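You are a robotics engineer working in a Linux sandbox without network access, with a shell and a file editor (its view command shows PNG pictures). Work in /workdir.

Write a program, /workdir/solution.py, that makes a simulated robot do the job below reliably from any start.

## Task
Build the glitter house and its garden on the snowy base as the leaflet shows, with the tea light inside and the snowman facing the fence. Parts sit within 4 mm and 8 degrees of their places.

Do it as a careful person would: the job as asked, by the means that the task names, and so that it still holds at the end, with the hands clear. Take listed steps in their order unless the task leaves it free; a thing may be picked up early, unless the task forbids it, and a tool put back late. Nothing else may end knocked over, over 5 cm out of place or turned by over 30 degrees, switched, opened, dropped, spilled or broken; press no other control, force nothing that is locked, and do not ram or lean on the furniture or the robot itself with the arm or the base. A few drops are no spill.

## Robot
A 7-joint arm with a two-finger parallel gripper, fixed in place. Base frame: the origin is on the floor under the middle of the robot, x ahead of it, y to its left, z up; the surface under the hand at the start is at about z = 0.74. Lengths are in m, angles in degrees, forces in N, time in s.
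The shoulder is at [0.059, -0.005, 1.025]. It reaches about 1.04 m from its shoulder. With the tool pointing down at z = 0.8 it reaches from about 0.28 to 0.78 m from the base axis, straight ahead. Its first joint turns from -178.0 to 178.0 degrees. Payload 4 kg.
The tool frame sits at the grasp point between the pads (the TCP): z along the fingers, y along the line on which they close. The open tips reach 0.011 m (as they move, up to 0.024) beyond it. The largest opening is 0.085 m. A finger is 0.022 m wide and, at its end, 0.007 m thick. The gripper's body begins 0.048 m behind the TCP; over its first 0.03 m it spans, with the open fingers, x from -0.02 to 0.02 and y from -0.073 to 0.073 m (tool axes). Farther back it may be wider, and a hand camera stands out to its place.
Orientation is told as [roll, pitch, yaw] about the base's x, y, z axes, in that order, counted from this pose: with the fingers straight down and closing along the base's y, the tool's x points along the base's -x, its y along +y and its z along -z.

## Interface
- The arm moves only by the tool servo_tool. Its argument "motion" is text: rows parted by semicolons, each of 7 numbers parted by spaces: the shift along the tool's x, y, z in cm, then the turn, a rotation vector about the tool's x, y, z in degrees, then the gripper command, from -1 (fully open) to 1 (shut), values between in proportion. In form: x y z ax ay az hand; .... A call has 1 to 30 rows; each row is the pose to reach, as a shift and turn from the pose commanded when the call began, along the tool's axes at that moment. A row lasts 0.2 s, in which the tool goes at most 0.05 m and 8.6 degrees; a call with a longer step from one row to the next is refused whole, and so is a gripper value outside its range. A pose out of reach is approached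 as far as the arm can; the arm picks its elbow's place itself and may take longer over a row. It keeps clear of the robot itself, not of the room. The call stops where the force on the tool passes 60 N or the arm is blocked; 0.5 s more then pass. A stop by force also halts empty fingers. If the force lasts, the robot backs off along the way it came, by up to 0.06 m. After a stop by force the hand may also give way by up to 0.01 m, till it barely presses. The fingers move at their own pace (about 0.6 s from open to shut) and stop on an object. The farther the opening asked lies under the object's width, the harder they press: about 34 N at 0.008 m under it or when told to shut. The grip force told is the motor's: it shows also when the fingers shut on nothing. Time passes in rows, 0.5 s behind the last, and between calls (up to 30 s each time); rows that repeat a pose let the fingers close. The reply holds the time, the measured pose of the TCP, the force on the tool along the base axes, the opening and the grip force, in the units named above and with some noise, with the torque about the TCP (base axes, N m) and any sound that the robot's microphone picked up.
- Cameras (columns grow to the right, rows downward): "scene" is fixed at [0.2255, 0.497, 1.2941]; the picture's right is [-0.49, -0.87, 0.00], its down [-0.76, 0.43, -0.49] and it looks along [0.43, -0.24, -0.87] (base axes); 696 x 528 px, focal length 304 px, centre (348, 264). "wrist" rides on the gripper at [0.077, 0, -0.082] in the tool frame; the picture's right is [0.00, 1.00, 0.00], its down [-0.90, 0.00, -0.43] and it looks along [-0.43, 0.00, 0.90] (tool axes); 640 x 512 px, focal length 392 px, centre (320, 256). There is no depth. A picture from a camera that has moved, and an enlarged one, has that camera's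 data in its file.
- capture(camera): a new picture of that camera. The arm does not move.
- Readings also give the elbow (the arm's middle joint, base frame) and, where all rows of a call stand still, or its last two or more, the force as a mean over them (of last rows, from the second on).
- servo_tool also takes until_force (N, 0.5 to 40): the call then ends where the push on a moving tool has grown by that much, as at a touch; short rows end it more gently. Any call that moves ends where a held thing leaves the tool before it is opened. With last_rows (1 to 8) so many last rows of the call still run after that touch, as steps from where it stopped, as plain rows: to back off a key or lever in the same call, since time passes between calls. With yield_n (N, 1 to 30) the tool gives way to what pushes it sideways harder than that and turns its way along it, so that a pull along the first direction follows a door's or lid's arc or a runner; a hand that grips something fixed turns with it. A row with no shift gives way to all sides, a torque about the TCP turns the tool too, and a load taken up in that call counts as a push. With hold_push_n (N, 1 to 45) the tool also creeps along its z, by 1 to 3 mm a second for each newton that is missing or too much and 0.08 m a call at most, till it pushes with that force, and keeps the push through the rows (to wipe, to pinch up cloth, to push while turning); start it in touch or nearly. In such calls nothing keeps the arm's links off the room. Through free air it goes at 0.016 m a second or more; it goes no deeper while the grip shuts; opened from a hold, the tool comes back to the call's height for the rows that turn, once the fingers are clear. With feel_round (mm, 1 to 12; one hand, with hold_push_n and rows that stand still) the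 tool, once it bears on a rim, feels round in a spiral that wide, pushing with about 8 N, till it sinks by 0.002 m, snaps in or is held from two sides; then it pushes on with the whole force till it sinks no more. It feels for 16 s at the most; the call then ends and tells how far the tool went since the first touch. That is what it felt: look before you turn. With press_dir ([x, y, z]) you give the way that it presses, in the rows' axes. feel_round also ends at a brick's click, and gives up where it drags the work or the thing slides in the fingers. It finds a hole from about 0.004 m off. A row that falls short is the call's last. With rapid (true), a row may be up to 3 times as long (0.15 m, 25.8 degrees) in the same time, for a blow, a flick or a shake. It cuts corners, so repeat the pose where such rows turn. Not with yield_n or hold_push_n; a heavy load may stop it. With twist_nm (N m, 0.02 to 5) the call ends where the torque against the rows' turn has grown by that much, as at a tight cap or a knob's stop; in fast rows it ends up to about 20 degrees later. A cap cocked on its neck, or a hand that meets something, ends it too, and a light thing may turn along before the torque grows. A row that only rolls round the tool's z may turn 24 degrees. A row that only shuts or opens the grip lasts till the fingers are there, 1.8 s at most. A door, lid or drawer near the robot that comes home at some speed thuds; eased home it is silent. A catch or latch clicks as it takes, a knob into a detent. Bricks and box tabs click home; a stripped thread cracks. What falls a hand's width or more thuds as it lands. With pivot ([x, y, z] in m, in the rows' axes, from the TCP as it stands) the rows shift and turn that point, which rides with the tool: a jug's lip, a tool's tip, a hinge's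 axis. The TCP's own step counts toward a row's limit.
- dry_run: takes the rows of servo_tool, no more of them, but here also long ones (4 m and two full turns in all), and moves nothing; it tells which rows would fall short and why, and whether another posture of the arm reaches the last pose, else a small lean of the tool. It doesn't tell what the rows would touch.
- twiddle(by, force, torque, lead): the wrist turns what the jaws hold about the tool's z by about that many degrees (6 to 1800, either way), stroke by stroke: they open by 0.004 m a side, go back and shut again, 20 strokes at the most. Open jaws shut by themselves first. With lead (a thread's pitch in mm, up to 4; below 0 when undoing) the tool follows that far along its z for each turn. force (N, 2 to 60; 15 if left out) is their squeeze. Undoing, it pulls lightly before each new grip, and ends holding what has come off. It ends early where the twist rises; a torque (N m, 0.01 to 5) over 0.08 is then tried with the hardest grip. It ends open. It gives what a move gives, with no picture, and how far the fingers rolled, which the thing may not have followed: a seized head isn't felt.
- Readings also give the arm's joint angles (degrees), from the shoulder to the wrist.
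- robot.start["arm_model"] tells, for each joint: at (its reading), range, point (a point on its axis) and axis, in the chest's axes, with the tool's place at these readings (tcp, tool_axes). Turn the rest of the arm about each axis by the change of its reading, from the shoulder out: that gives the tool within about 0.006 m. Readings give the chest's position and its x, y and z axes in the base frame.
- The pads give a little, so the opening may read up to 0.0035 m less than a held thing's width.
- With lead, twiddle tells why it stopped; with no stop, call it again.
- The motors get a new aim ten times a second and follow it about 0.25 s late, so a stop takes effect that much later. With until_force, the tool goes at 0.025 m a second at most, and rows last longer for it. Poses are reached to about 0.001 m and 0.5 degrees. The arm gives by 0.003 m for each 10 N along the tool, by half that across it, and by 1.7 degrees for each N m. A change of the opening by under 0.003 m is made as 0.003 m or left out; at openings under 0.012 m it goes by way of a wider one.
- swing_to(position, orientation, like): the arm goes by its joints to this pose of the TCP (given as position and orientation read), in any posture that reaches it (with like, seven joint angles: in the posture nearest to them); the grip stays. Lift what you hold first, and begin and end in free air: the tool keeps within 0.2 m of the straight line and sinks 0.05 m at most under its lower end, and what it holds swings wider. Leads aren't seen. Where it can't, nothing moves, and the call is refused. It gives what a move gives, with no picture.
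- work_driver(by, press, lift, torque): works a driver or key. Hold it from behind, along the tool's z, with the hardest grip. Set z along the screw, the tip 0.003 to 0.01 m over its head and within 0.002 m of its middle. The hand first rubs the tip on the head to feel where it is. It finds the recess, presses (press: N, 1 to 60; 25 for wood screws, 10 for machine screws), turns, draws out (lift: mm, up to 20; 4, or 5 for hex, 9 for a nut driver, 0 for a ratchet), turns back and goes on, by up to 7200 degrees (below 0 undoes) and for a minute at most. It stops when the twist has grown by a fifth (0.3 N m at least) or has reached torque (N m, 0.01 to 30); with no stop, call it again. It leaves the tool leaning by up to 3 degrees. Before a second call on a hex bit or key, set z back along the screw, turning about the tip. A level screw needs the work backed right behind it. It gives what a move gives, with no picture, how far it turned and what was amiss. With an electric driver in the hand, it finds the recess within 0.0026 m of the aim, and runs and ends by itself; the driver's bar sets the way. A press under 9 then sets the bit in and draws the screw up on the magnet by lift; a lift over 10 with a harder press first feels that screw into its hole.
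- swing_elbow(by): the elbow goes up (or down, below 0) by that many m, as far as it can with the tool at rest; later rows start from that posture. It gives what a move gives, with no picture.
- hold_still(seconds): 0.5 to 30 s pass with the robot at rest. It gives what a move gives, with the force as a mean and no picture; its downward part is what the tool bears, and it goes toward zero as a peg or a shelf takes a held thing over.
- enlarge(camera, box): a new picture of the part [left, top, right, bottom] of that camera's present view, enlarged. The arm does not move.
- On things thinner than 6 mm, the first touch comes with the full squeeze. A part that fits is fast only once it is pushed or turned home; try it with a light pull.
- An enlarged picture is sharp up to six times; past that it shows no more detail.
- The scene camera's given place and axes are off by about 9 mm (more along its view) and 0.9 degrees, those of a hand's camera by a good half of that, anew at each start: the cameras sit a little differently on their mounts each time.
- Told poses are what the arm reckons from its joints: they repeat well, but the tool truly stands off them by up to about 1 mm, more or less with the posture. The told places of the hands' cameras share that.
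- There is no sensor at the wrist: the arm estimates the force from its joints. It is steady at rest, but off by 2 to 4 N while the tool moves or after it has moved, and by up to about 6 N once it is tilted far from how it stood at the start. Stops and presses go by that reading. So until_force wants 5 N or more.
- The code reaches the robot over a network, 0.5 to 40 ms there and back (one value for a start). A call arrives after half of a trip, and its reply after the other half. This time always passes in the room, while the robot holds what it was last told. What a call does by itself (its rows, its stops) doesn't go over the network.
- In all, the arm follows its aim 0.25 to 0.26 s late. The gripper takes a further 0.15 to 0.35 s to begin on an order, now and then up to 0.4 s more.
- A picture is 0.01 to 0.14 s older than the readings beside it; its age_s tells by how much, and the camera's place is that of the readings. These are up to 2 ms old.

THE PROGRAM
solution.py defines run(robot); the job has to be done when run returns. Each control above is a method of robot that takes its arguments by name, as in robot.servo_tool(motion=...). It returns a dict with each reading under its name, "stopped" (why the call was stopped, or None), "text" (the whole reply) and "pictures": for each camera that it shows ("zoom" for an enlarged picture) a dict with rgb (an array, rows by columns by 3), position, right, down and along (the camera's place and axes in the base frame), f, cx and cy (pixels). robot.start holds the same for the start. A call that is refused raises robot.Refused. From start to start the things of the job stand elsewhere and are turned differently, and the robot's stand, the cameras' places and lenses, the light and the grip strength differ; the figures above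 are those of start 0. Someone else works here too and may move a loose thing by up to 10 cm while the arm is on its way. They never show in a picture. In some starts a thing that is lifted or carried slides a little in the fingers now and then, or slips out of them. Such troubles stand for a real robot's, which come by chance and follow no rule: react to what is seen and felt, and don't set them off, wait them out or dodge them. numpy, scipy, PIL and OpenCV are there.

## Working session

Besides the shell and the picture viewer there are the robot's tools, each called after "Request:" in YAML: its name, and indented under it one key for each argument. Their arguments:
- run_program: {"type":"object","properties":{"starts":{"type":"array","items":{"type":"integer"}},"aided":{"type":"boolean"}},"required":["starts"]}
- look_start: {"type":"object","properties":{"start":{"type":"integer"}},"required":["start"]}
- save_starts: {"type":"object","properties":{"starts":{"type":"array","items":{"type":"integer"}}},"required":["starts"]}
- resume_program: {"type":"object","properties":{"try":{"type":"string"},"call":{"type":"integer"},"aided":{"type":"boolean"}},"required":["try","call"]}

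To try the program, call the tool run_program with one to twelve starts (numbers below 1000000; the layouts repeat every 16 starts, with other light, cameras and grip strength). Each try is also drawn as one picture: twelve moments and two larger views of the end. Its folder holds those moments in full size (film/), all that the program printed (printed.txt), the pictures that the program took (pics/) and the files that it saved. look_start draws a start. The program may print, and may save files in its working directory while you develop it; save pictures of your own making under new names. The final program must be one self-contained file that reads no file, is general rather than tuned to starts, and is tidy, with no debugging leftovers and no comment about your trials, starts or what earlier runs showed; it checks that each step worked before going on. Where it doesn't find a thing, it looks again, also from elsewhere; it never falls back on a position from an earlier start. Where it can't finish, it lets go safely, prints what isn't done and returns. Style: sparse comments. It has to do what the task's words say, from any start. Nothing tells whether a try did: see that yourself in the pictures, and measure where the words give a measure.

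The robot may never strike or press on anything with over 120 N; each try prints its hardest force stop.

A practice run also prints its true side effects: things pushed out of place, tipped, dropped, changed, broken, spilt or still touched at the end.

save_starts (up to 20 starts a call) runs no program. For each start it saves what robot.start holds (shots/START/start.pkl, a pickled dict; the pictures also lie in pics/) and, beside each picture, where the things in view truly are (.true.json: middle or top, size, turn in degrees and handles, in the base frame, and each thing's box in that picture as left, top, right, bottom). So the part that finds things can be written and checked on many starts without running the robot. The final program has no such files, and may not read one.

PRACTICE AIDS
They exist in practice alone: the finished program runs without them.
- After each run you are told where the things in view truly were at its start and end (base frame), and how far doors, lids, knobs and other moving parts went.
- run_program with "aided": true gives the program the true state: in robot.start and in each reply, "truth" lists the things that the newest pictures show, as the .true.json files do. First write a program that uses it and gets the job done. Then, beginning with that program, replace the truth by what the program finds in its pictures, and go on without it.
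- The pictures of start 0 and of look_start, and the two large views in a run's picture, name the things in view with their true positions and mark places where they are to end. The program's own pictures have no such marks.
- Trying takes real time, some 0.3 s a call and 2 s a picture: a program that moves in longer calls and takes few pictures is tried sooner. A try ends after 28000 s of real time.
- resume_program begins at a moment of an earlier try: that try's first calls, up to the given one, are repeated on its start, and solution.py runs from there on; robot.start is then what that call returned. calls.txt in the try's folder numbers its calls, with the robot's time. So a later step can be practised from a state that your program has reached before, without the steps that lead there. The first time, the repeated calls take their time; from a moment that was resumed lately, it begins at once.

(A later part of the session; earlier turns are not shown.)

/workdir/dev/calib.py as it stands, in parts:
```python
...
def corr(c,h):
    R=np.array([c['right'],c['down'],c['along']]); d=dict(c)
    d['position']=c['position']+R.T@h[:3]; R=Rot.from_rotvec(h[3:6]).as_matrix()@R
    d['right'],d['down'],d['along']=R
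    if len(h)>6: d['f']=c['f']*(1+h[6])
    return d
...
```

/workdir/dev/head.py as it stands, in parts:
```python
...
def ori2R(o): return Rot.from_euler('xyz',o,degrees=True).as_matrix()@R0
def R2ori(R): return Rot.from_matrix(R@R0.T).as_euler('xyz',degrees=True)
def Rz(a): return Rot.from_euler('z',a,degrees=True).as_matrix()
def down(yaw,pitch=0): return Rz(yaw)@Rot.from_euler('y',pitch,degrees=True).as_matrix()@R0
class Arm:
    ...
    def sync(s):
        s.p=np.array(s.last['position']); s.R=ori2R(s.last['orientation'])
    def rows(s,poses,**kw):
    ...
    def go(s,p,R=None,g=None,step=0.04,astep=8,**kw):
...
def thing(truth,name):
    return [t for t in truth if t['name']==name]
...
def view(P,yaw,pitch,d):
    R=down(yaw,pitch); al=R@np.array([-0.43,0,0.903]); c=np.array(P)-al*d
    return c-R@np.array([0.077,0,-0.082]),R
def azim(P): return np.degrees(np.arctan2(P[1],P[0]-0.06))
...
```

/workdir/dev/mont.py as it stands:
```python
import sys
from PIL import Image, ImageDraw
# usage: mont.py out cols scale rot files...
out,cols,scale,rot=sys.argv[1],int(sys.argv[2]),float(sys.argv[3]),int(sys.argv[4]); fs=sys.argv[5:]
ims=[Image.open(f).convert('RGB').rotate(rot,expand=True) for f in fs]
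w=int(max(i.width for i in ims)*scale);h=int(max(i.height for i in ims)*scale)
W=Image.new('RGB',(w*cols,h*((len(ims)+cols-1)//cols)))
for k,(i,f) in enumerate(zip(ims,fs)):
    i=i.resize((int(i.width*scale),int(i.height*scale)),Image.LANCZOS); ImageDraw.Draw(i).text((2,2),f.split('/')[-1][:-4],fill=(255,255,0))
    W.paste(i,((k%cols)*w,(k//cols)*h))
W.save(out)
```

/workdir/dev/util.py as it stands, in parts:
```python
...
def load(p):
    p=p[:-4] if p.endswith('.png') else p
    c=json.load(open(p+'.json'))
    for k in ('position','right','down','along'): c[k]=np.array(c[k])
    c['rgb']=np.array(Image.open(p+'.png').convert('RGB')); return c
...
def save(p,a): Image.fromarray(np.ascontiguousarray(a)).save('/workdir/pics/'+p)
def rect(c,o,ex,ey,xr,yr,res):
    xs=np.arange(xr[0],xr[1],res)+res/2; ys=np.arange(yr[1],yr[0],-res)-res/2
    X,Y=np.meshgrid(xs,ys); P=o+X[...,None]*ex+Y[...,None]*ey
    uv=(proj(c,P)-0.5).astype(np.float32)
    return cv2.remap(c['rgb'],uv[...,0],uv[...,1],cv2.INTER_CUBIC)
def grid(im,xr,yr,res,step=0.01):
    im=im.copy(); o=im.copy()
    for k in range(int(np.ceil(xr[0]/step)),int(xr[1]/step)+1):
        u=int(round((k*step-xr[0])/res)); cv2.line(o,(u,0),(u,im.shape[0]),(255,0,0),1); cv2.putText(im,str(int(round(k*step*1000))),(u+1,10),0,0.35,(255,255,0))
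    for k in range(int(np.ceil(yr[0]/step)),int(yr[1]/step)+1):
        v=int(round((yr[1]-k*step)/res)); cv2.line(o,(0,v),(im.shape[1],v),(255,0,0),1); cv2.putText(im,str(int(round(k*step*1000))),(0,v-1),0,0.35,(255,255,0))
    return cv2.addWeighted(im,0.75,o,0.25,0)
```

View /workdir/pics/a.png

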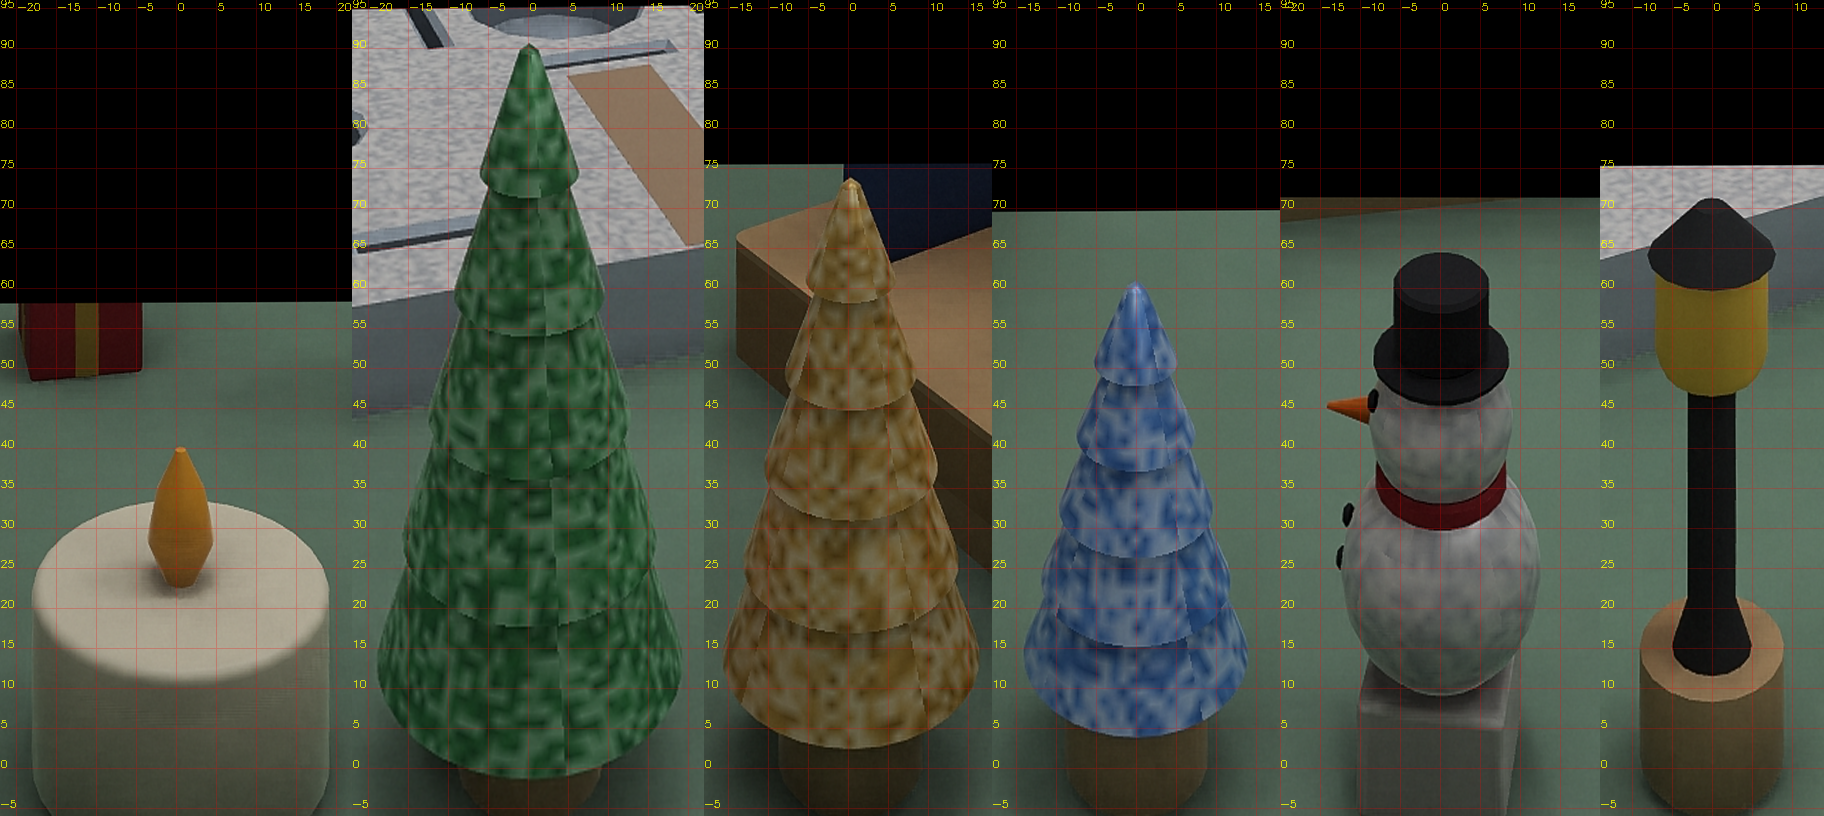

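```bash
cd /workdir/dev; cat > t3.py <<'EOF'
from calib import *
D='../runs/005_start6/pics/'
x=np.load('h6.npy'); h=x[4:]
def plane(i,P,yaw,off,w,H,res=0.00018,kind='zoom'):
    c=corr(load(D+f'{i:03d}_'+kind),h); R=Rz(yaw); P=np.array([*P,x[2]-0.018])+R[:,1]*off
    xr=(-w,w); yr=(-0.004,H); return grid(rect(c,P,R[:,0],np.array([0,0,1.]),xr,yr,res),xr,yr,res,0.005)
ims=[plane(124,(.684,.365),-47,-.039,.046,.102),plane(131,(.684,.365),-137,-.0,.046,.102),plane(144,(.326,.700),-40,-.0015,.038,.102),plane(151,(.208,.558),-40,-.0015,.03,.102)]
a=np.hstack(ims)
ims=[plane(124,(.684,.365),-47,-.008,.046,.075),plane(131,(.684,.365),-137,-.008,.046,.075),plane(143,(.267,.629),-40,-.0015,.038,.075,kind='wrist'),plane(110,(.575,.317),-58,-.01,.03,.075)]
save('a.png',np.vstack([a,np.hstack(ims)]))
poses=pickle.load(open('../runs/005_start6/poses.pkl','rb')); ims=[]
# scene camera pose from the base
s=load(D+'000_scene')
for i,(p,o,op) in zip((185,187,189,193,195,197),poses):
    c=load(D+f'{i}_zoom'); R=Rot.from_euler('xyz',o,degrees=True).as_matrix()@np.diag([-1,1,-1.])
    ex=R[:,1] if i<190 else R[:,0]; xr=(-.085,.085) if i<190 else (-.075,.115); yr=(-.04,.19)
    if i in(187,195,193): 
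        if i!=187: continue
    ims.append(grid(rect(c,np.array(p),ex,-R[:,2],xr,yr,.00038),xr,yr,.00038,.02))
save('b.png',np.clip(np.hstack(ims)*1.6,0,255).astype(np.uint8))
EOF
python3 t3.py
```

```text
(no output)
```

View /workdir/pics/a.png

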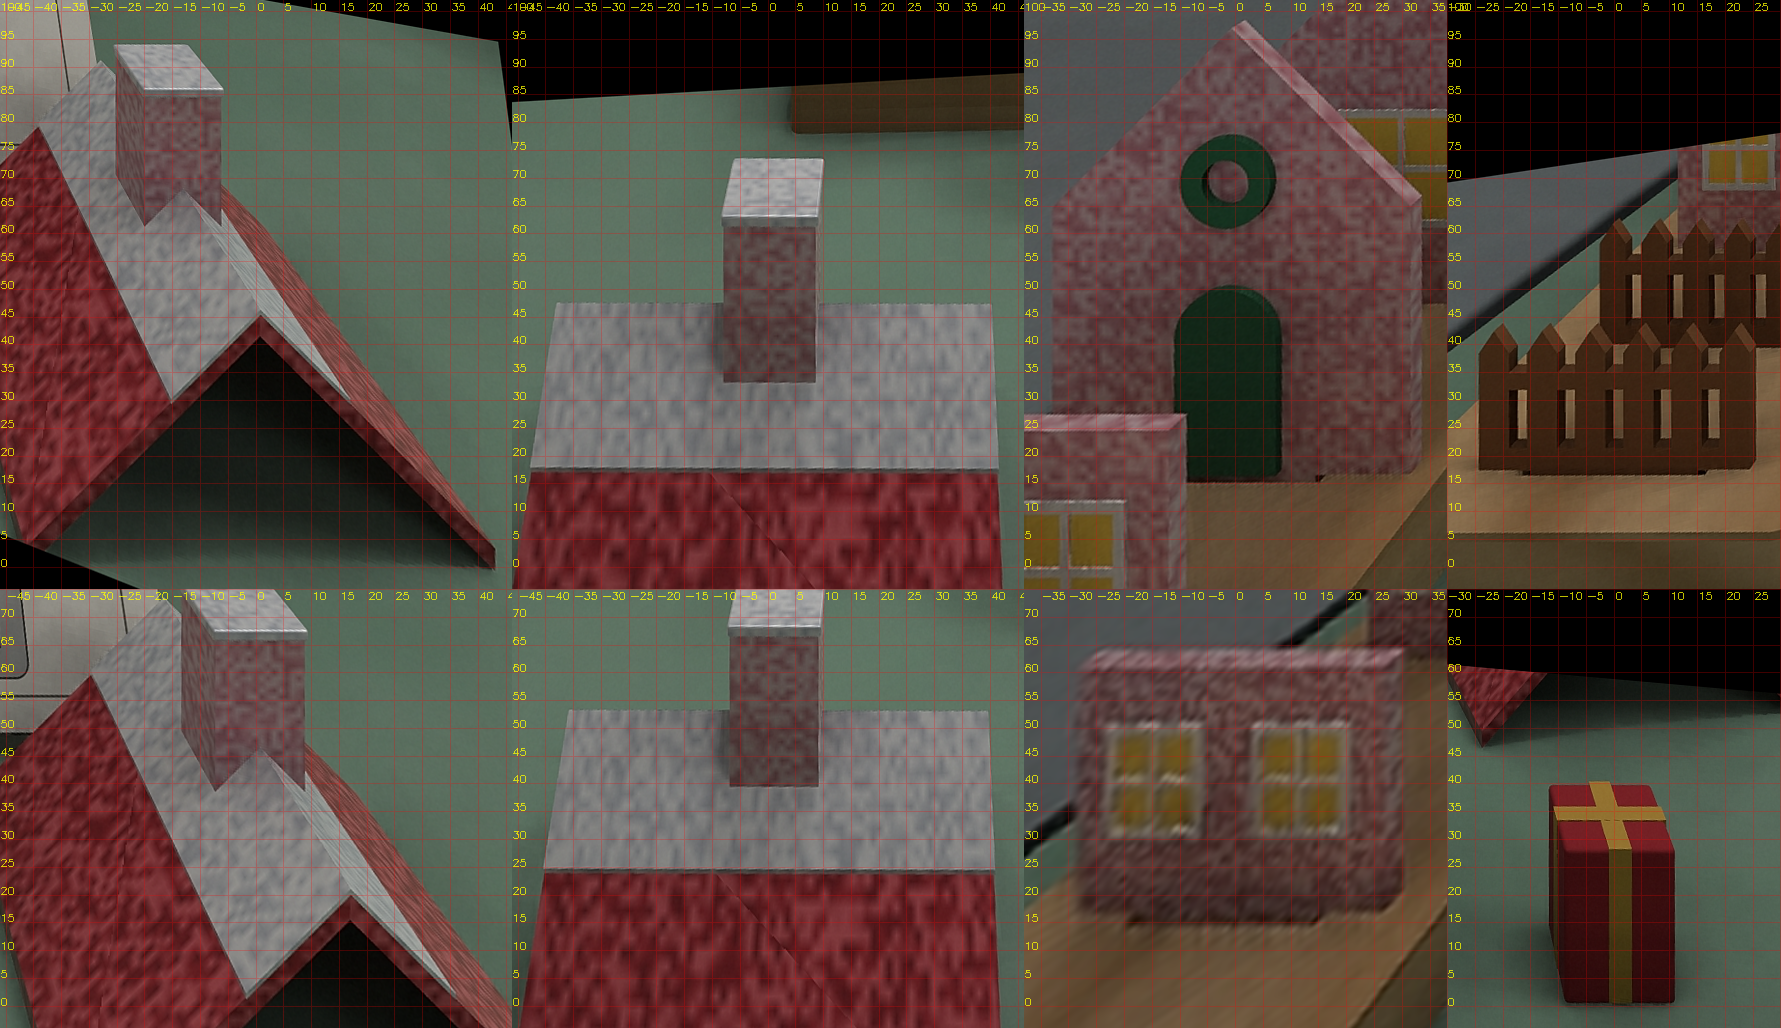

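View /workdir/pics/b.png

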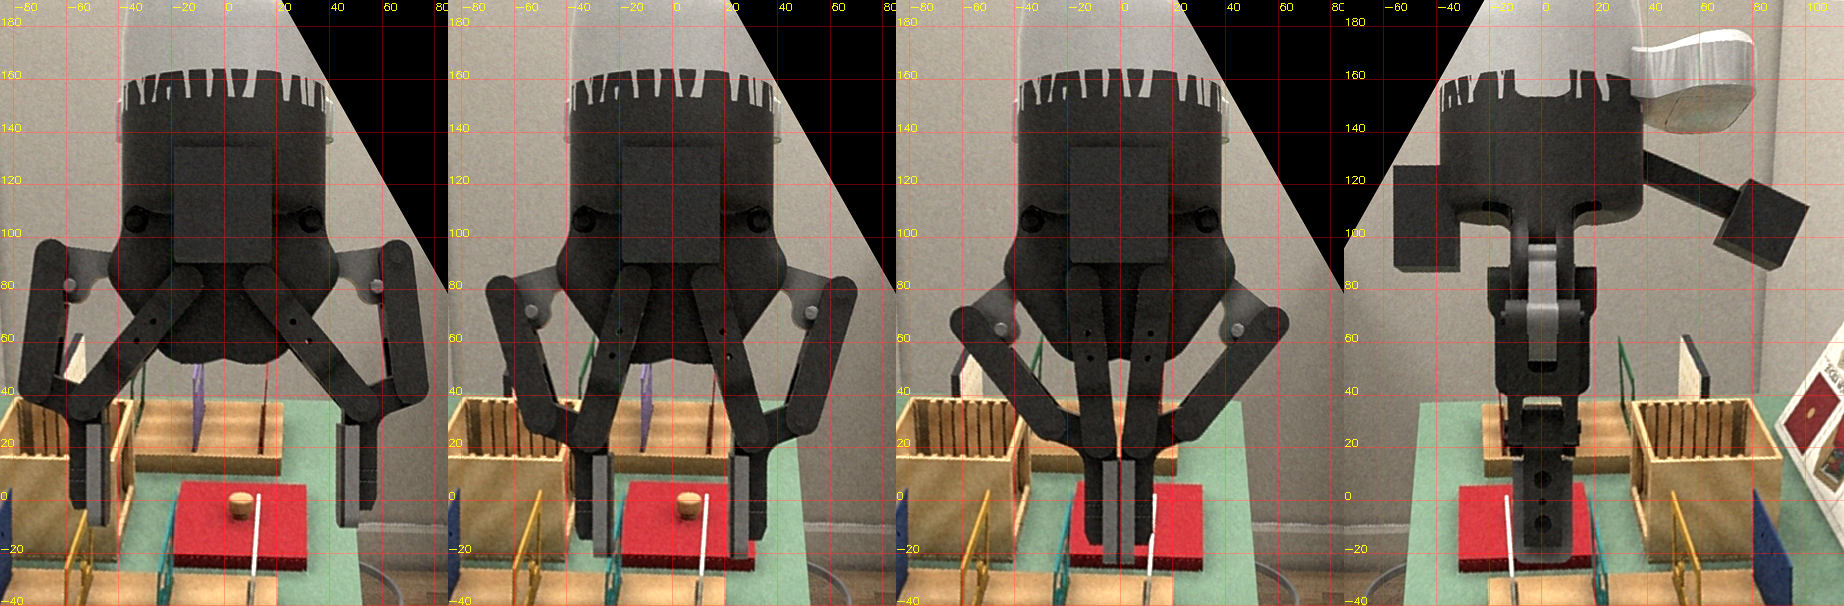

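```bash
cd /workdir
cd dev; cat > e5.py <<'EOF'
def tipz(w): return (np.sqrt(57.15**2-(w*500-5.2)**2)-32.8)/1000
def gc(w): return float(np.clip(1-w/0.0425,-1,1))
def run(robot):
    a=Arm(robot); T=list(robot.start['truth'])
    B=np.array(thing(T,'snowy base')[0]['centre']); az=azim(B); p,R=view(B,az-60,0,0.36)
    a.last=robot.swing_to(position=list(p),orientation=list(R2ori(R)),like=[az,35,0,70,0,75,120]); a.sync()
    def find(n,P,r=None):
        ts=thing((r or a.last)['truth'],n)
        return min(ts,key=lambda t:np.linalg.norm(np.array(t['centre'])-P)) if ts else None
    def rel(t):
        if t is None: return None
        R=ori2R(a.last['orientation']); d=R.T@(np.array(t['centre'])-a.last['position'])*1000
        return (*[float(v) for v in d.round(0)],t['tilt'],round((t['yaw']-a.last['orientation'][2]+180)%360-180))
    for n,z,w in (('battery tea light',.0135,.037),('low wall',.047,.003),('picket fence',.030,.003),('red roof',.049,.016),('green tree',.047,.024),('gold tree',.04,.02),('blue tree',.034,.018),('tiny present',.014,.02),('snowman figure',.019,.0245),('model lamp post',.052,.015)):
        t=thing(T,n)[0]; P=np.array(t['centre'])
        if np.hypot(P[0]-.06,P[1])>.70: continue
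        az=azim(P); yaw=az-60
        if 'tree' not in n and 'tea' not in n and 'lamp' not in n:
            s=180 if w<.005 else 90; yaw=t['yaw']+s*round((az-90-t['yaw'])/s)
        a.go([*P[:2],.92],down(yaw),gc(w+.016)); r=robot.capture(camera='wrist'); t=find(n,P,r)
        if t is None: print(n,'gone'); continue
        Q=np.array(t['centre'])
        if np.linalg.norm(Q-P)>.003: print(n,'MOVED',Q-P); T=[t]+T
        if np.hypot(Q[0]-.06,Q[1])>.71 or t['tilt']>5: continue
        G=np.array([*Q[:2],.74+z+tipz(w)]); a.sync(); a.go([*Q[:2],.9]); a.sync(); a.go(G)
        t=find(n,Q)
        if np.linalg.norm(Q-t['centre'])>.003: print(n,'MOVED LATE',t['centre']-Q); a.go([*Q[:2],.92]); continue
        a.rows([(a.p,a.R,gc(w-.008))]*6); L=[rel(find(n,Q))]; op=a.last['opening'],a.last['finger_force']
        for p in (G+[0,0,.03],[*G[:2],.92],[*(B[:2]*.85),.92],[*(B[:2]*.85+[.05,0]),.92],[*G[:2],.92],G+[0,0,.015]):
            r=a.go(p); L.append(rel(find(n,a.p)))
            if r['stopped'] or abs(r['opening']-op[0])>.003: print(r['text'][:600].replace('\n','|')); break
        robot.capture(camera='wrist')
        print(n,op,L[:1]+[(i,L[i]) for i in range(1,len(L)) if L[i] is None or L[i-1] is None or np.abs(np.array(L[i])-L[i-1]).max()>1])
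        if not r['stopped']: a.go(G,step=.004,until_force=7)
        a.rows([(a.p,a.R,gc(w+.016))]*6); a.go([*a.p[:2],.92])
EOF
cat head.py e5.py > ../solution.py
```

```text
(no output)
```

Request:
run_program:
  starts: [1,8,14,17,24,30]
  aided: true

```text
start 1: the program ran to its end; ended at 220 s after 151 calls; force stops 0; side effects: house tree tall broken; house tree mid broken; house tree small broken; picture: runs/006_start1/film.png
truly, at the start (base frame, m): snowy base middle [0.406, 0.317, 0.749], turned -136.0 degrees; picket fence middle [0.174, 0.416, 0.765], turned -57.0 degrees; picket fence middle [0.212, 0.441, 0.765], turned -57.0 degrees; low wall middle [0.251, 0.466, 0.774], turned -57.0 degrees; low wall middle [0.289, 0.491, 0.774], turned -57.0 degrees; door gable middle [0.328, 0.516, 0.792], turned -57.0 degrees; window gable middle [0.367, 0.541, 0.792], turned -57.0 degrees; battery tea light middle [0.668, 0.085, 0.76], turned 32.0 degrees; green tree middle [0.524, 0.428, 0.785], turned 0.0 degrees; gold tree middle [0.695, 0.201, 0.777], turned 126.0 degrees; blue tree middle [0.601, 0.16, 0.77], turned 142.0 degrees; snowman figure middle [0.454, 0.172, 0.77], turned 3.0 degrees; model lamp post middle [0.511, 0.166, 0.775], turned 71.0 degrees; tiny present middle [0.568, 0.097, 0.754], turned -59.0 degrees; red roof middle [0.6, 0.267, 0.774], turned 45.0 degrees; white snowman panel middle [0.674, -0.075, 0.793], turned -45.0 degrees
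truly, at the end (base frame, m): snowy base middle [0.406, 0.317, 0.749], turned -136.0 degrees; picket fence middle [0.174, 0.415, 0.765], turned -57.0 degrees; picket fence middle [0.212, 0.44, 0.765], turned -57.0 degrees; low wall middle [0.251, 0.465, 0.774], turned -57.0 degrees; low wall middle [0.289, 0.491, 0.774], turned -57.0 degrees; door gable middle [0.328, 0.516, 0.792], turned -57.0 degrees; window gable middle [0.366, 0.541, 0.792], turned -57.0 degrees; battery tea light middle [0.668, 0.085, 0.76], turned 32.0 degrees; green tree middle [0.524, 0.428, 0.785], turned 0.0 degrees; gold tree middle [0.695, 0.2, 0.777], turned 126.0 degrees; blue tree middle [0.601, 0.161, 0.77], turned 143.0 degrees; snowman figure middle [0.453, 0.173, 0.771], turned 3.0 degrees; model lamp post middle [0.511, 0.167, 0.775], turned 71.0 degrees; tiny present middle [0.568, 0.098, 0.754], turned -59.0 degrees; red roof middle [0.6, 0.267, 0.774], turned 45.0 degrees; teal forest panel middle [0.721, -0.028, 0.793], turned -45.0 degrees
battery tea light (0.036, 37.8) [(-0.0, 0.0, 16.0, 0, 84), (4, (-0.0, -1.0, 15.0, 0, 84))]
low wall (0.0027, 34.0) [(1.0, -0.0, 36.0, 0, 0)]
picket fence (0.0027, 33.5) [(0.0, -0.0, 29.0, 0, 0)]
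red roof (0.0168, 29.7) [(1.0, 0.0, 40.0, 0, 90)]
green tree (0.0192, 16.3) [(0.0, 0.0, 25.0, 0, 17)]
gold tree (0.0153, 18.8) [(-0.0, 0.0, 27.0, 1, 169)]
blue tree (0.0141, 20.7) [(1.0, -0.0, 28.0, 1, -175)]
tiny present (0.0201, 38.4) [(1.0, -0.0, 25.0, 0, 0)]
snowman figure (0.0216, 23.1) [(-0.0, -0.0, 13.0, 0, 90)]
model lamp post (0.0153, 27.3) [(-1.0, 0.0, 42.0, 0, 111)]

start 8: the program ran to its end; ended at 214 s after 151 calls; force stops 0; side effects: none; picture: runs/006_start8/film.png
truly, at the start (base frame, m): snowy base middle [0.309, 0.338, 0.749], turned 36.0 degrees; picket fence middle [0.124, 0.437, 0.765], turned -57.0 degrees; picket fence middle [0.163, 0.462, 0.765], turned -57.0 degrees; low wall middle [0.202, 0.487, 0.774], turned -57.0 degrees; low wall middle [0.24, 0.512, 0.774], turned -57.0 degrees; door gable middle [0.279, 0.536, 0.792], turned -57.0 degrees; window gable middle [0.318, 0.561, 0.792], turned -57.0 degrees; battery tea light middle [0.507, 0.348, 0.76], turned 154.0 degrees; green tree middle [0.4, 0.21, 0.785], turned -97.0 degrees; gold tree middle [0.349, 0.127, 0.777], turned -123.0 degrees; blue tree middle [0.532, 0.289, 0.77], turned -6.0 degrees; snowman figure middle [0.494, 0.241, 0.77], turned 105.0 degrees; model lamp post middle [0.488, 0.093, 0.775], turned -78.0 degrees; tiny present middle [0.495, 0.14, 0.754], turned 130.0 degrees; red roof middle [0.622, 0.193, 0.774], turned -139.0 degrees; wall stand middle [0.221, 0.499, 0.749], turned -57.0 degrees
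truly, at the end (base frame, m): snowy base middle [0.309, 0.338, 0.749], turned 36.0 degrees; picket fence middle [0.126, 0.436, 0.765], turned -57.0 degrees; picket fence middle [0.164, 0.462, 0.765], turned -57.0 degrees; low wall middle [0.203, 0.486, 0.774], turned -57.0 degrees; low wall middle [0.241, 0.512, 0.774], turned -57.0 degrees; door gable middle [0.279, 0.537, 0.792], turned -57.0 degrees; window gable middle [0.318, 0.562, 0.792], turned -57.0 degrees; battery tea light middle [0.506, 0.349, 0.76], turned 154.0 degrees; green tree middle [0.401, 0.209, 0.785], turned -97.0 degrees; gold tree middle [0.348, 0.127, 0.777], turned -123.0 degrees; blue tree middle [0.533, 0.289, 0.77], turned -6.0 degrees; snowman figure middle [0.494, 0.241, 0.771], turned 105.0 degrees; model lamp post middle [0.488, 0.093, 0.775], turned -77.0 degrees; tiny present middle [0.496, 0.14, 0.754], turned 130.0 degrees; red roof middle [0.622, 0.193, 0.774], turned -139.0 degrees; teal forest panel middle [0.65, -0.029, 0.793], turned -45.0 degrees
battery tea light (0.036, 19.9) [(1.0, 0.0, 16.0, 0, 176)]
low wall (0.0029, 29.3) [(0.0, -0.0, 36.0, 0, 0)]
picket fence (0.0029, 28.7) [(1.0, -1.0, 29.0, 1, 0)]
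STOP stopped in row 4: the force on the tool changed by as much as was asked; the commanded pose now lies on the row's line, as far along as the tool got
red roof (0.0168, 28.1) [(-0.0, 0.0, 39.0, 0, -90), (3, (-1.0, -0.0, 38.0, 0, -90))]
green tree (0.0208, 13.6) [(-0.0, 0.0, 25.0, 1, -69)]
gold tree (0.0189, 19.0) [(-0.0, -0.0, 27.0, 1, -87)]
blue tree (0.0168, 21.0) [(-1.0, 0.0, 27.0, 1, 22)]
tiny present (0.02, 25.6) [(-1.0, 0.0, 25.0, 0, -180)]
snowman figure (0.0237, 19.9) [(-1.0, -0.0, 12.0, 0, 180)]
model lamp post (0.0156, 25.9) [(-0.0, -0.0, 42.0, 0, -30)]

start 14: the program ran to its end; ended at 201 s after 151 calls; force stops 0; side effects: house tree mid broken; house tree small broken; picture: runs/006_start14/film.png
truly, at the start (base frame, m): snowy base middle [0.414, 0.371, 0.749], turned -45.0 degrees; picket fence middle [0.179, 0.433, 0.765], turned -45.0 degrees; picket fence middle [0.211, 0.466, 0.765], turned -45.0 degrees; low wall middle [0.243, 0.498, 0.774], turned -45.0 degrees; low wall middle [0.275, 0.531, 0.774], turned -45.0 degrees; door gable middle [0.308, 0.564, 0.792], turned -45.0 degrees; window gable middle [0.34, 0.597, 0.792], turned -45.0 degrees; battery tea light middle [0.479, 0.082, 0.76], turned 6.0 degrees; green tree middle [0.59, 0.335, 0.785], turned -98.0 degrees; gold tree middle [0.486, 0.209, 0.777], turned 27.0 degrees; blue tree middle [0.459, 0.477, 0.77], turned 127.0 degrees; snowman figure middle [0.557, 0.207, 0.77], turned 50.0 degrees; model lamp post middle [0.349, 0.267, 0.775], turned 161.0 degrees; tiny present middle [0.666, 0.138, 0.754], turned 95.0 degrees; red roof middle [0.642, 0.258, 0.774], turned -32.0 degrees; wall stand middle [0.259, 0.515, 0.749], turned -45.0 degrees
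truly, at the end (base frame, m): snowy base middle [0.414, 0.371, 0.749], turned -45.0 degrees; picket fence middle [0.18, 0.434, 0.765], turned -45.0 degrees; picket fence middle [0.212, 0.466, 0.765], turned -45.0 degrees; low wall middle [0.244, 0.499, 0.774], turned -45.0 degrees; low wall middle [0.276, 0.532, 0.774], turned -45.0 degrees; door gable middle [0.309, 0.565, 0.792], turned -45.0 degrees; window gable middle [0.341, 0.597, 0.792], turned -45.0 degrees; battery tea light middle [0.48, 0.082, 0.76], turned 6.0 degrees; green tree middle [0.59, 0.334, 0.785], turned -98.0 degrees; gold tree middle [0.486, 0.209, 0.777], turned 27.0 degrees; blue tree middle [0.459, 0.476, 0.77], turned 127.0 degrees; snowman figure middle [0.556, 0.207, 0.771], turned 50.0 degrees; model lamp post middle [0.349, 0.268, 0.775], turned 161.0 degrees; tiny present middle [0.666, 0.138, 0.754], turned 95.0 degrees; red roof middle [0.641, 0.259, 0.774], turned -32.0 degrees; wall stand middle [0.26, 0.516, 0.749], turned -45.0 degrees
battery tea light (0.036, 40.9) [(-0.0, 1.0, 16.0, 0, 55)]
low wall (0.0029, 37.7) [(1.0, 0.0, 36.0, 0, 0)]
picket fence (0.0029, 37.3) [(0.0, 0.0, 30.0, 0, 0)]
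red roof (0.0165, 32.0) [(-0.0, -0.0, 40.0, 0, 0)]
green tree (0.02, 18.9) [(-1.0, 0.0, 25.0, 1, -70)]
gold tree (0.0171, 23.9) [(0.0, -0.0, 27.0, 1, 62)]
blue tree (0.0157, 23.4) [(-0.0, 0.0, 26.0, 0, 137)]
tiny present (0.02, 43.0) [(-0.0, 0.0, 23.0, 0, -180)]
snowman figure (0.0223, 25.0) [(-0.0, 1.0, 12.0, 0, 90)]
model lamp post (0.0151, 31.3) [(-0.0, 0.0, 42.0, 0, 178)]

start 17: the program ran to its end; ended at 193 s after 141 calls; force stops 0; side effects: house tree small broken; picture: runs/006_start17/film.png
truly, at the start (base frame, m): snowy base middle [0.406, 0.317, 0.749], turned -136.0 degrees; picket fence middle [0.174, 0.416, 0.765], turned -57.0 degrees; picket fence middle [0.212, 0.441, 0.765], turned -57.0 degrees; low wall middle [0.251, 0.466, 0.774], turned -57.0 degrees; low wall middle [0.289, 0.491, 0.774], turned -57.0 degrees; door gable middle [0.328, 0.516, 0.792], turned -57.0 degrees; window gable middle [0.367, 0.541, 0.792], turned -57.0 degrees; battery tea light middle [0.668, 0.085, 0.76], turned 32.0 degrees; green tree middle [0.524, 0.428, 0.785], turned 0.0 degrees; gold tree middle [0.695, 0.201, 0.777], turned 126.0 degrees; blue tree middle [0.601, 0.16, 0.77], turned 142.0 degrees; snowman figure middle [0.454, 0.172, 0.77], turned 3.0 degrees; model lamp post middle [0.511, 0.166, 0.775], turned 71.0 degrees; tiny present middle [0.568, 0.097, 0.754], turned -59.0 degrees; red roof middle [0.6, 0.267, 0.774], turned 45.0 degrees; white snowman panel middle [0.674, -0.075, 0.793], turned -45.0 degrees
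truly, at the end (base frame, m): snowy base middle [0.406, 0.317, 0.749], turned -136.0 degrees; picket fence middle [0.175, 0.415, 0.765], turned -57.0 degrees; picket fence middle [0.213, 0.44, 0.765], turned -57.0 degrees; low wall middle [0.251, 0.465, 0.774], turned -57.0 degrees; low wall middle [0.29, 0.491, 0.774], turned -57.0 degrees; door gable middle [0.328, 0.516, 0.792], turned -57.0 degrees; window gable middle [0.367, 0.541, 0.792], turned -57.0 degrees; battery tea light middle [0.668, 0.085, 0.76], turned 31.0 degrees; green tree middle [0.525, 0.428, 0.785], turned -1.0 degrees; gold tree middle [0.695, 0.2, 0.777], turned 126.0 degrees; blue tree middle [0.6, 0.16, 0.77], turned 142.0 degrees; snowman figure middle [0.454, 0.173, 0.771], turned 3.0 degrees; model lamp post middle [0.511, 0.166, 0.775], turned 71.0 degrees; tiny present middle [0.569, 0.097, 0.754], turned -59.0 degrees; red roof middle [0.544, 0.269, 0.763], turned -130.0 degrees; teal forest panel middle [0.721, -0.028, 0.793], turned -45.0 degrees
battery tea light (0.0355, 42.6) [(0.0, 0.0, 16.0, 0, 84)]
low wall (0.0029, 39.9) [(-1.0, 0.0, 37.0, 0, 0)]
picket fence (0.0029, 40.0) [(0.0, 0.0, 28.0, 0, 0), (4, (-0.0, 1.0, 29.0, 0, 0))]
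red roof MOVED LATE [-0.014  0.001  0.003]
green tree (0.0197, 18.7) [(-0.0, -0.0, 25.0, 1, 17)]
gold tree (0.0168, 26.6) [(0.0, -0.0, 28.0, 0, 168)]
blue tree (0.0149, 25.0) [(1.0, 0.0, 27.0, 2, -174)]
tiny present (0.0199, 44.4) [(0.0, -1.0, 24.0, 0, 0)]
snowman figure (0.0209, 24.4) [(0.0, 0.0, 11.0, 0, 90)]
model lamp post (0.0151, 28.1) [(0.0, 0.0, 41.0, 0, 111)]

start 24: the program ran to its end; ended at 214 s after 151 calls; force stops 0; side effects: none; picture: runs/006_start24/film.png
truly, at the start (base frame, m): snowy base middle [0.309, 0.338, 0.749], turned 36.0 degrees; picket fence middle [0.124, 0.437, 0.765], turned -57.0 degrees; picket fence middle [0.163, 0.462, 0.765], turned -57.0 degrees; low wall middle [0.202, 0.487, 0.774], turned -57.0 degrees; low wall middle [0.24, 0.512, 0.774], turned -57.0 degrees; door gable middle [0.279, 0.537, 0.792], turned -57.0 degrees; window gable middle [0.317, 0.562, 0.792], turned -57.0 degrees; battery tea light middle [0.507, 0.348, 0.76], turned 154.0 degrees; green tree middle [0.4, 0.21, 0.785], turned -97.0 degrees; gold tree middle [0.349, 0.127, 0.777], turned -123.0 degrees; blue tree middle [0.532, 0.289, 0.77], turned -6.0 degrees; snowman figure middle [0.494, 0.241, 0.77], turned 105.0 degrees; model lamp post middle [0.488, 0.093, 0.775], turned -78.0 degrees; tiny present middle [0.495, 0.14, 0.754], turned 130.0 degrees; red roof middle [0.622, 0.193, 0.774], turned -139.0 degrees; white snowman panel middle [0.604, -0.075, 0.793], turned -45.0 degrees
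truly, at the end (base frame, m): snowy base middle [0.309, 0.338, 0.749], turned 36.0 degrees; picket fence middle [0.124, 0.435, 0.765], turned -57.0 degrees; picket fence middle [0.162, 0.461, 0.765], turned -57.0 degrees; low wall middle [0.201, 0.486, 0.774], turned -57.0 degrees; low wall middle [0.24, 0.511, 0.774], turned -57.0 degrees; door gable middle [0.278, 0.536, 0.792], turned -57.0 degrees; window gable middle [0.317, 0.561, 0.792], turned -57.0 degrees; battery tea light middle [0.506, 0.347, 0.76], turned 154.0 degrees; green tree middle [0.4, 0.209, 0.785], turned -97.0 degrees; gold tree middle [0.348, 0.127, 0.777], turned -123.0 degrees; blue tree middle [0.533, 0.288, 0.77], turned -6.0 degrees; snowman figure middle [0.493, 0.241, 0.771], turned 105.0 degrees; model lamp post middle [0.487, 0.093, 0.775], turned -77.0 degrees; tiny present middle [0.495, 0.139, 0.754], turned 130.0 degrees; red roof middle [0.621, 0.193, 0.774], turned -139.0 degrees; teal forest panel middle [0.65, -0.028, 0.793], turned -45.0 degrees
battery tea light (0.036, 28.8) [(1.0, -0.0, 17.0, 0, 176)]
low wall (0.0027, 24.8) [(0.0, -0.0, 36.0, 0, 0)]
picket fence (0.0027, 24.8) [(-1.0, 0.0, 29.0, 0, 0)]
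STOP stopped in row 4: the force on the tool changed by as much as was asked; the commanded pose now lies on the row's line, as far along as the tool got
red roof (0.0168, 22.7) [(0.0, -0.0, 39.0, 0, -90)]
green tree (0.0201, 15.1) [(0.0, -0.0, 26.0, 1, -69)]
gold tree (0.0177, 18.0) [(-0.0, 0.0, 27.0, 0, -87)]
blue tree (0.0156, 18.3) [(-1.0, -0.0, 27.0, 0, 22)]
tiny present (0.0201, 29.8) [(-0.0, -0.0, 24.0, 0, 180)]
snowman figure (0.0231, 26.8) [(1.0, -0.0, 12.0, 0, -180)]
model lamp post (0.0156, 18.9) [(-0.0, -1.0, 41.0, 1, -30)]

start 30: the program ran to its end; ended at 192 s after 151 calls; force stops 0; side effects: house tree mid broken; house tree small broken; picture: runs/006_start30/film.png
truly, at the start (base frame, m): snowy base middle [0.414, 0.371, 0.749], turned -45.0 degrees; picket fence middle [0.179, 0.433, 0.765], turned -45.0 degrees; picket fence middle [0.211, 0.466, 0.765], turned -45.0 degrees; low wall middle [0.243, 0.498, 0.774], turned -45.0 degrees; low wall middle [0.275, 0.531, 0.774], turned -45.0 degrees; door gable middle [0.308, 0.564, 0.792], turned -45.0 degrees; window gable middle [0.34, 0.597, 0.792], turned -45.0 degrees; battery tea light middle [0.479, 0.082, 0.76], turned 6.0 degrees; green tree middle [0.59, 0.335, 0.785], turned -98.0 degrees; gold tree middle [0.486, 0.209, 0.777], turned 27.0 degrees; blue tree middle [0.459, 0.477, 0.77], turned 127.0 degrees; snowman figure middle [0.557, 0.207, 0.77], turned 50.0 degrees; model lamp post middle [0.349, 0.267, 0.775], turned 161.0 degrees; tiny present middle [0.666, 0.138, 0.754], turned 95.0 degrees; red roof middle [0.642, 0.258, 0.774], turned -32.0 degrees; wall stand middle [0.259, 0.515, 0.749], turned -45.0 degrees
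truly, at the end (base frame, m): snowy base middle [0.414, 0.371, 0.749], turned -45.0 degrees; picket fence middle [0.176, 0.431, 0.765], turned -45.0 degrees; picket fence middle [0.209, 0.463, 0.765], turned -45.0 degrees; low wall middle [0.241, 0.496, 0.774], turned -45.0 degrees; low wall middle [0.273, 0.528, 0.774], turned -45.0 degrees; door gable middle [0.306, 0.561, 0.792], turned -45.0 degrees; window gable middle [0.338, 0.594, 0.792], turned -45.0 degrees; battery tea light middle [0.479, 0.082, 0.76], turned 6.0 degrees; green tree middle [0.591, 0.334, 0.785], turned -102.0 degrees; gold tree middle [0.487, 0.21, 0.777], turned 28.0 degrees; blue tree middle [0.46, 0.477, 0.77], turned 127.0 degrees; snowman figure middle [0.557, 0.208, 0.771], turned 50.0 degrees; model lamp post middle [0.348, 0.268, 0.775], turned 161.0 degrees; tiny present middle [0.665, 0.137, 0.754], turned 95.0 degrees; red roof middle [0.642, 0.259, 0.774], turned -32.0 degrees; wall stand middle [0.257, 0.512, 0.749], turned -45.0 degrees
battery tea light (0.0359, 30.0) [(-1.0, 0.0, 17.0, 0, 55)]
low wall (0.0029, 25.6) [(-1.0, 0.0, 36.0, 0, 0), (4, (-1.0, -1.0, 41.0, 0, 0))]
STOP stopped in row 3: the force on the tool changed by as much as was asked; the commanded pose now lies on the row's line, as far along as the tool got
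picket fence (0.0029, 25.9) [(1.0, -0.0, 29.0, 0, 0)]
red roof (0.0164, 23.5) [(1.0, 0.0, 38.0, 0, 0)]
green tree (0.02, 16.6) [(-1.0, 1.0, 24.0, 0, -70), (3, (-2.0, 0.0, 27.0, 0, -74))]
gold tree (0.0164, 16.8) [(0.0, 0.0, 27.0, 0, 62)]
blue tree (0.0143, 16.7) [(-1.0, 0.0, 27.0, 1, 137)]
tiny present (0.02, 30.7) [(-0.0, 0.0, 24.0, 0, 180), (3, (-1.0, -0.0, 25.0, 0, 180))]
snowman figure (0.0229, 26.8) [(-0.0, -0.0, 12.0, 0, 90)]
model lamp post (0.0151, 20.8) [(1.0, -0.0, 42.0, 1, 178)]
```

```bash
cd /workdir; for d in runs/00[6-9]* runs/01*; do echo $d; cut -c1-420 $d/printed.txt; done
```

```text
runs/006_start1
battery tea light (0.036, 37.8) [(-0.0, 0.0, 16.0, 0, 84), (4, (-0.0, -1.0, 15.0, 0, 84))]
low wall (0.0027, 34.0) [(1.0, -0.0, 36.0, 0, 0)]
picket fence (0.0027, 33.5) [(0.0, -0.0, 29.0, 0, 0)]
red roof (0.0168, 29.7) [(1.0, 0.0, 40.0, 0, 90)]
green tree (0.0192, 16.3) [(0.0, 0.0, 25.0, 0, 17)]
gold tree (0.0153, 18.8) [(-0.0, 0.0, 27.0, 1, 169)]
blue tree (0.0141, 20.7) [(1.0, -0.0, 28.0, 1, -175)]
tiny present (0.0201, 38.4) [(1.0, -0.0, 25.0, 0, 0)]
snowman figure (0.0216, 23.1) [(-0.0, -0.0, 13.0, 0, 90)]
model lamp post (0.0153, 27.3) [(-1.0, 0.0, 42.0, 0, 111)]
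runs/006_start14
battery tea light (0.036, 40.9) [(-0.0, 1.0, 16.0, 0, 55)]
low wall (0.0029, 37.7) [(1.0, 0.0, 36.0, 0, 0)]
picket fence (0.0029, 37.3) [(0.0, 0.0, 30.0, 0, 0)]
red roof (0.0165, 32.0) [(-0.0, -0.0, 40.0, 0, 0)]
green tree (0.02, 18.9) [(-1.0, 0.0, 25.0, 1, -70)]
gold tree (0.0171, 23.9) [(0.0, -0.0, 27.0, 1, 62)]
blue tree (0.0157, 23.4) [(-0.0, 0.0, 26.0, 0, 137)]
tiny present (0.02, 43.0) [(-0.0, 0.0, 23.0, 0, -180)]
snowman figure (0.0223, 25.0) [(-0.0, 1.0, 12.0, 0, 90)]
model lamp post (0.0151, 31.3) [(-0.0, 0.0, 42.0, 0, 178)]
runs/006_start17
battery tea light (0.0355, 42.6) [(0.0, 0.0, 16.0, 0, 84)]
low wall (0.0029, 39.9) [(-1.0, 0.0, 37.0, 0, 0)]
picket fence (0.0029, 40.0) [(0.0, 0.0, 28.0, 0, 0), (4, (-0.0, 1.0, 29.0, 0, 0))]
red roof MOVED LATE [-0.014  0.001  0.003]
green tree (0.0197, 18.7) [(-0.0, -0.0, 25.0, 1, 17)]
gold tree (0.0168, 26.6) [(0.0, -0.0, 28.0, 0, 168)]
blue tree (0.0149, 25.0) [(1.0, 0.0, 27.0, 2, -174)]
tiny present (0.0199, 44.4) [(0.0, -1.0, 24.0, 0, 0)]
snowman figure (0.0209, 24.4) [(0.0, 0.0, 11.0, 0, 90)]
model lamp post (0.0151, 28.1) [(0.0, 0.0, 41.0, 0, 111)]
runs/006_start24
battery tea light (0.036, 28.8) [(1.0, -0.0, 17.0, 0, 176)]
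low wall (0.0027, 24.8) [(0.0, -0.0, 36.0, 0, 0)]
picket fence (0.0027, 24.8) [(-1.0, 0.0, 29.0, 0, 0)]
STOP stopped in row 4: the force on the tool changed by as much as was asked; the commanded pose now lies on the row's line, as far along as the tool got
red roof (0.0168, 22.7) [(0.0, -0.0, 39.0, 0, -90)]
green tree (0.0201, 15.1) [(0.0, -0.0, 26.0, 1, -69)]
gold tree (0.0177, 18.0) [(-0.0, 0.0, 27.0, 0, -87)]
blue tree (0.0156, 18.3) [(-1.0, -0.0, 27.0, 0, 22)]
tiny present (0.0201, 29.8) [(-0.0, -0.0, 24.0, 0, 180)]
snowman figure (0.0231, 26.8) [(1.0, -0.0, 12.0, 0, -180)]
model lamp post (0.0156, 18.9) [(-0.0, -1.0, 41.0, 1, -30)]
runs/006_start30
battery tea light (0.0359, 30.0) [(-1.0, 0.0, 17.0, 0, 55)]
low wall (0.0029, 25.6) [(-1.0, 0.0, 36.0, 0, 0), (4, (-1.0, -1.0, 41.0, 0, 0))]
STOP stopped in row 3: the force on the tool changed by as much as was asked; the commanded pose now lies on the row's line, as far along as the tool got
picket fence (0.0029, 25.9) [(1.0, -0.0, 29.0, 0, 0)]
red roof (0.0164, 23.5) [(1.0, 0.0, 38.0, 0, 0)]
green tree (0.02, 16.6) [(-1.0, 1.0, 24.0, 0, -70), (3, (-2.0, 0.0, 27.0, 0, -74))]
gold tree (0.0164, 16.8) [(0.0, 0.0, 27.0, 0, 62)]
blue tree (0.0143, 16.7) [(-1.0, 0.0, 27.0, 1, 137)]
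tiny present (0.02, 30.7) [(-0.0, 0.0, 24.0, 0, 180), (3, (-1.0, -0.0, 25.0, 0, 180))]
snowman figure (0.0229, 26.8) [(-0.0, -0.0, 12.0, 0, 90)]
model lamp post (0.0151, 20.8) [(1.0, -0.0, 42.0, 1, 178)]
runs/006_start8
battery tea light (0.036, 19.9) [(1.0, 0.0, 16.0, 0, 176)]
low wall (0.0029, 29.3) [(0.0, -0.0, 36.0, 0, 0)]
picket fence (0.0029, 28.7) [(1.0, -1.0, 29.0, 1, 0)]
STOP stopped in row 4: the force on the tool changed by as much as was asked; the commanded pose now lies on the row's line, as far along as the tool got
red roof (0.0168, 28.1) [(-0.0, 0.0, 39.0, 0, -90), (3, (-1.0, -0.0, 38.0, 0, -90))]
green tree (0.0208, 13.6) [(-0.0, 0.0, 25.0, 1, -69)]
gold tree (0.0189, 19.0) [(-0.0, -0.0, 27.0, 1, -87)]
blue tree (0.0168, 21.0) [(-1.0, 0.0, 27.0, 1, 22)]
tiny present (0.02, 25.6) [(-1.0, 0.0, 25.0, 0, -180)]
snowman figure (0.0237, 19.9) [(-1.0, -0.0, 12.0, 0, 180)]
model lamp post (0.0156, 25.9) [(-0.0, -0.0, 42.0, 0, -30)]
runs/01*cut: 'runs/01*/printed.txt': No such file or directory
```

```bash
cd /workdir
cd runs/006_start17; sed -n 42,58p calls.txt | tr '\n' ';'; ls film pics | grep png | tr '\n' ' '; python3 /workdir/dev/mont.py /workdir/pics/a.png 3 0.7 0 $(ls pics/*wrist.png | sed -n 8,9p) film/04*
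```

```text
42 63.7 s servo_tool;43 63.7 s capture;44 65.1 s servo_tool;45 67.2 s servo_tool;46 68.7 s servo_tool;47 72.3 s servo_tool;48 72.3 s capture;49 73.8 s servo_tool;50 75.1 s servo_tool;51 77.0 s servo_tool;52 79.2 s servo_tool;53 79.2 s capture;54 80.7 s servo_tool;55 81.8 s servo_tool;56 84.0 s servo_tool;57 84.8 s servo_tool;58 85.8 s servo_tool;00_0s.png 01_20s.png 02_32s.png 03_49s.png 04_65s.png 05_79s.png 06_96s.png 07_108s.png 08_126s.png 09_151s.png 10_169s.png 11_193s.png 000_scene.png 000_wrist.png 004_wrist.png 016_wrist.png 022_wrist.png 035_wrist.png 041_wrist.png 053_wrist.png 060_wrist.png 066_wrist.png 078_wrist.png 084_wrist.png 096_wrist.png 102_wrist.png 114_wrist.png 120_wrist.png 131_wrist.png 137_wrist.png 149_wrist.png 154_wrist.png 165_wrist.png 
```

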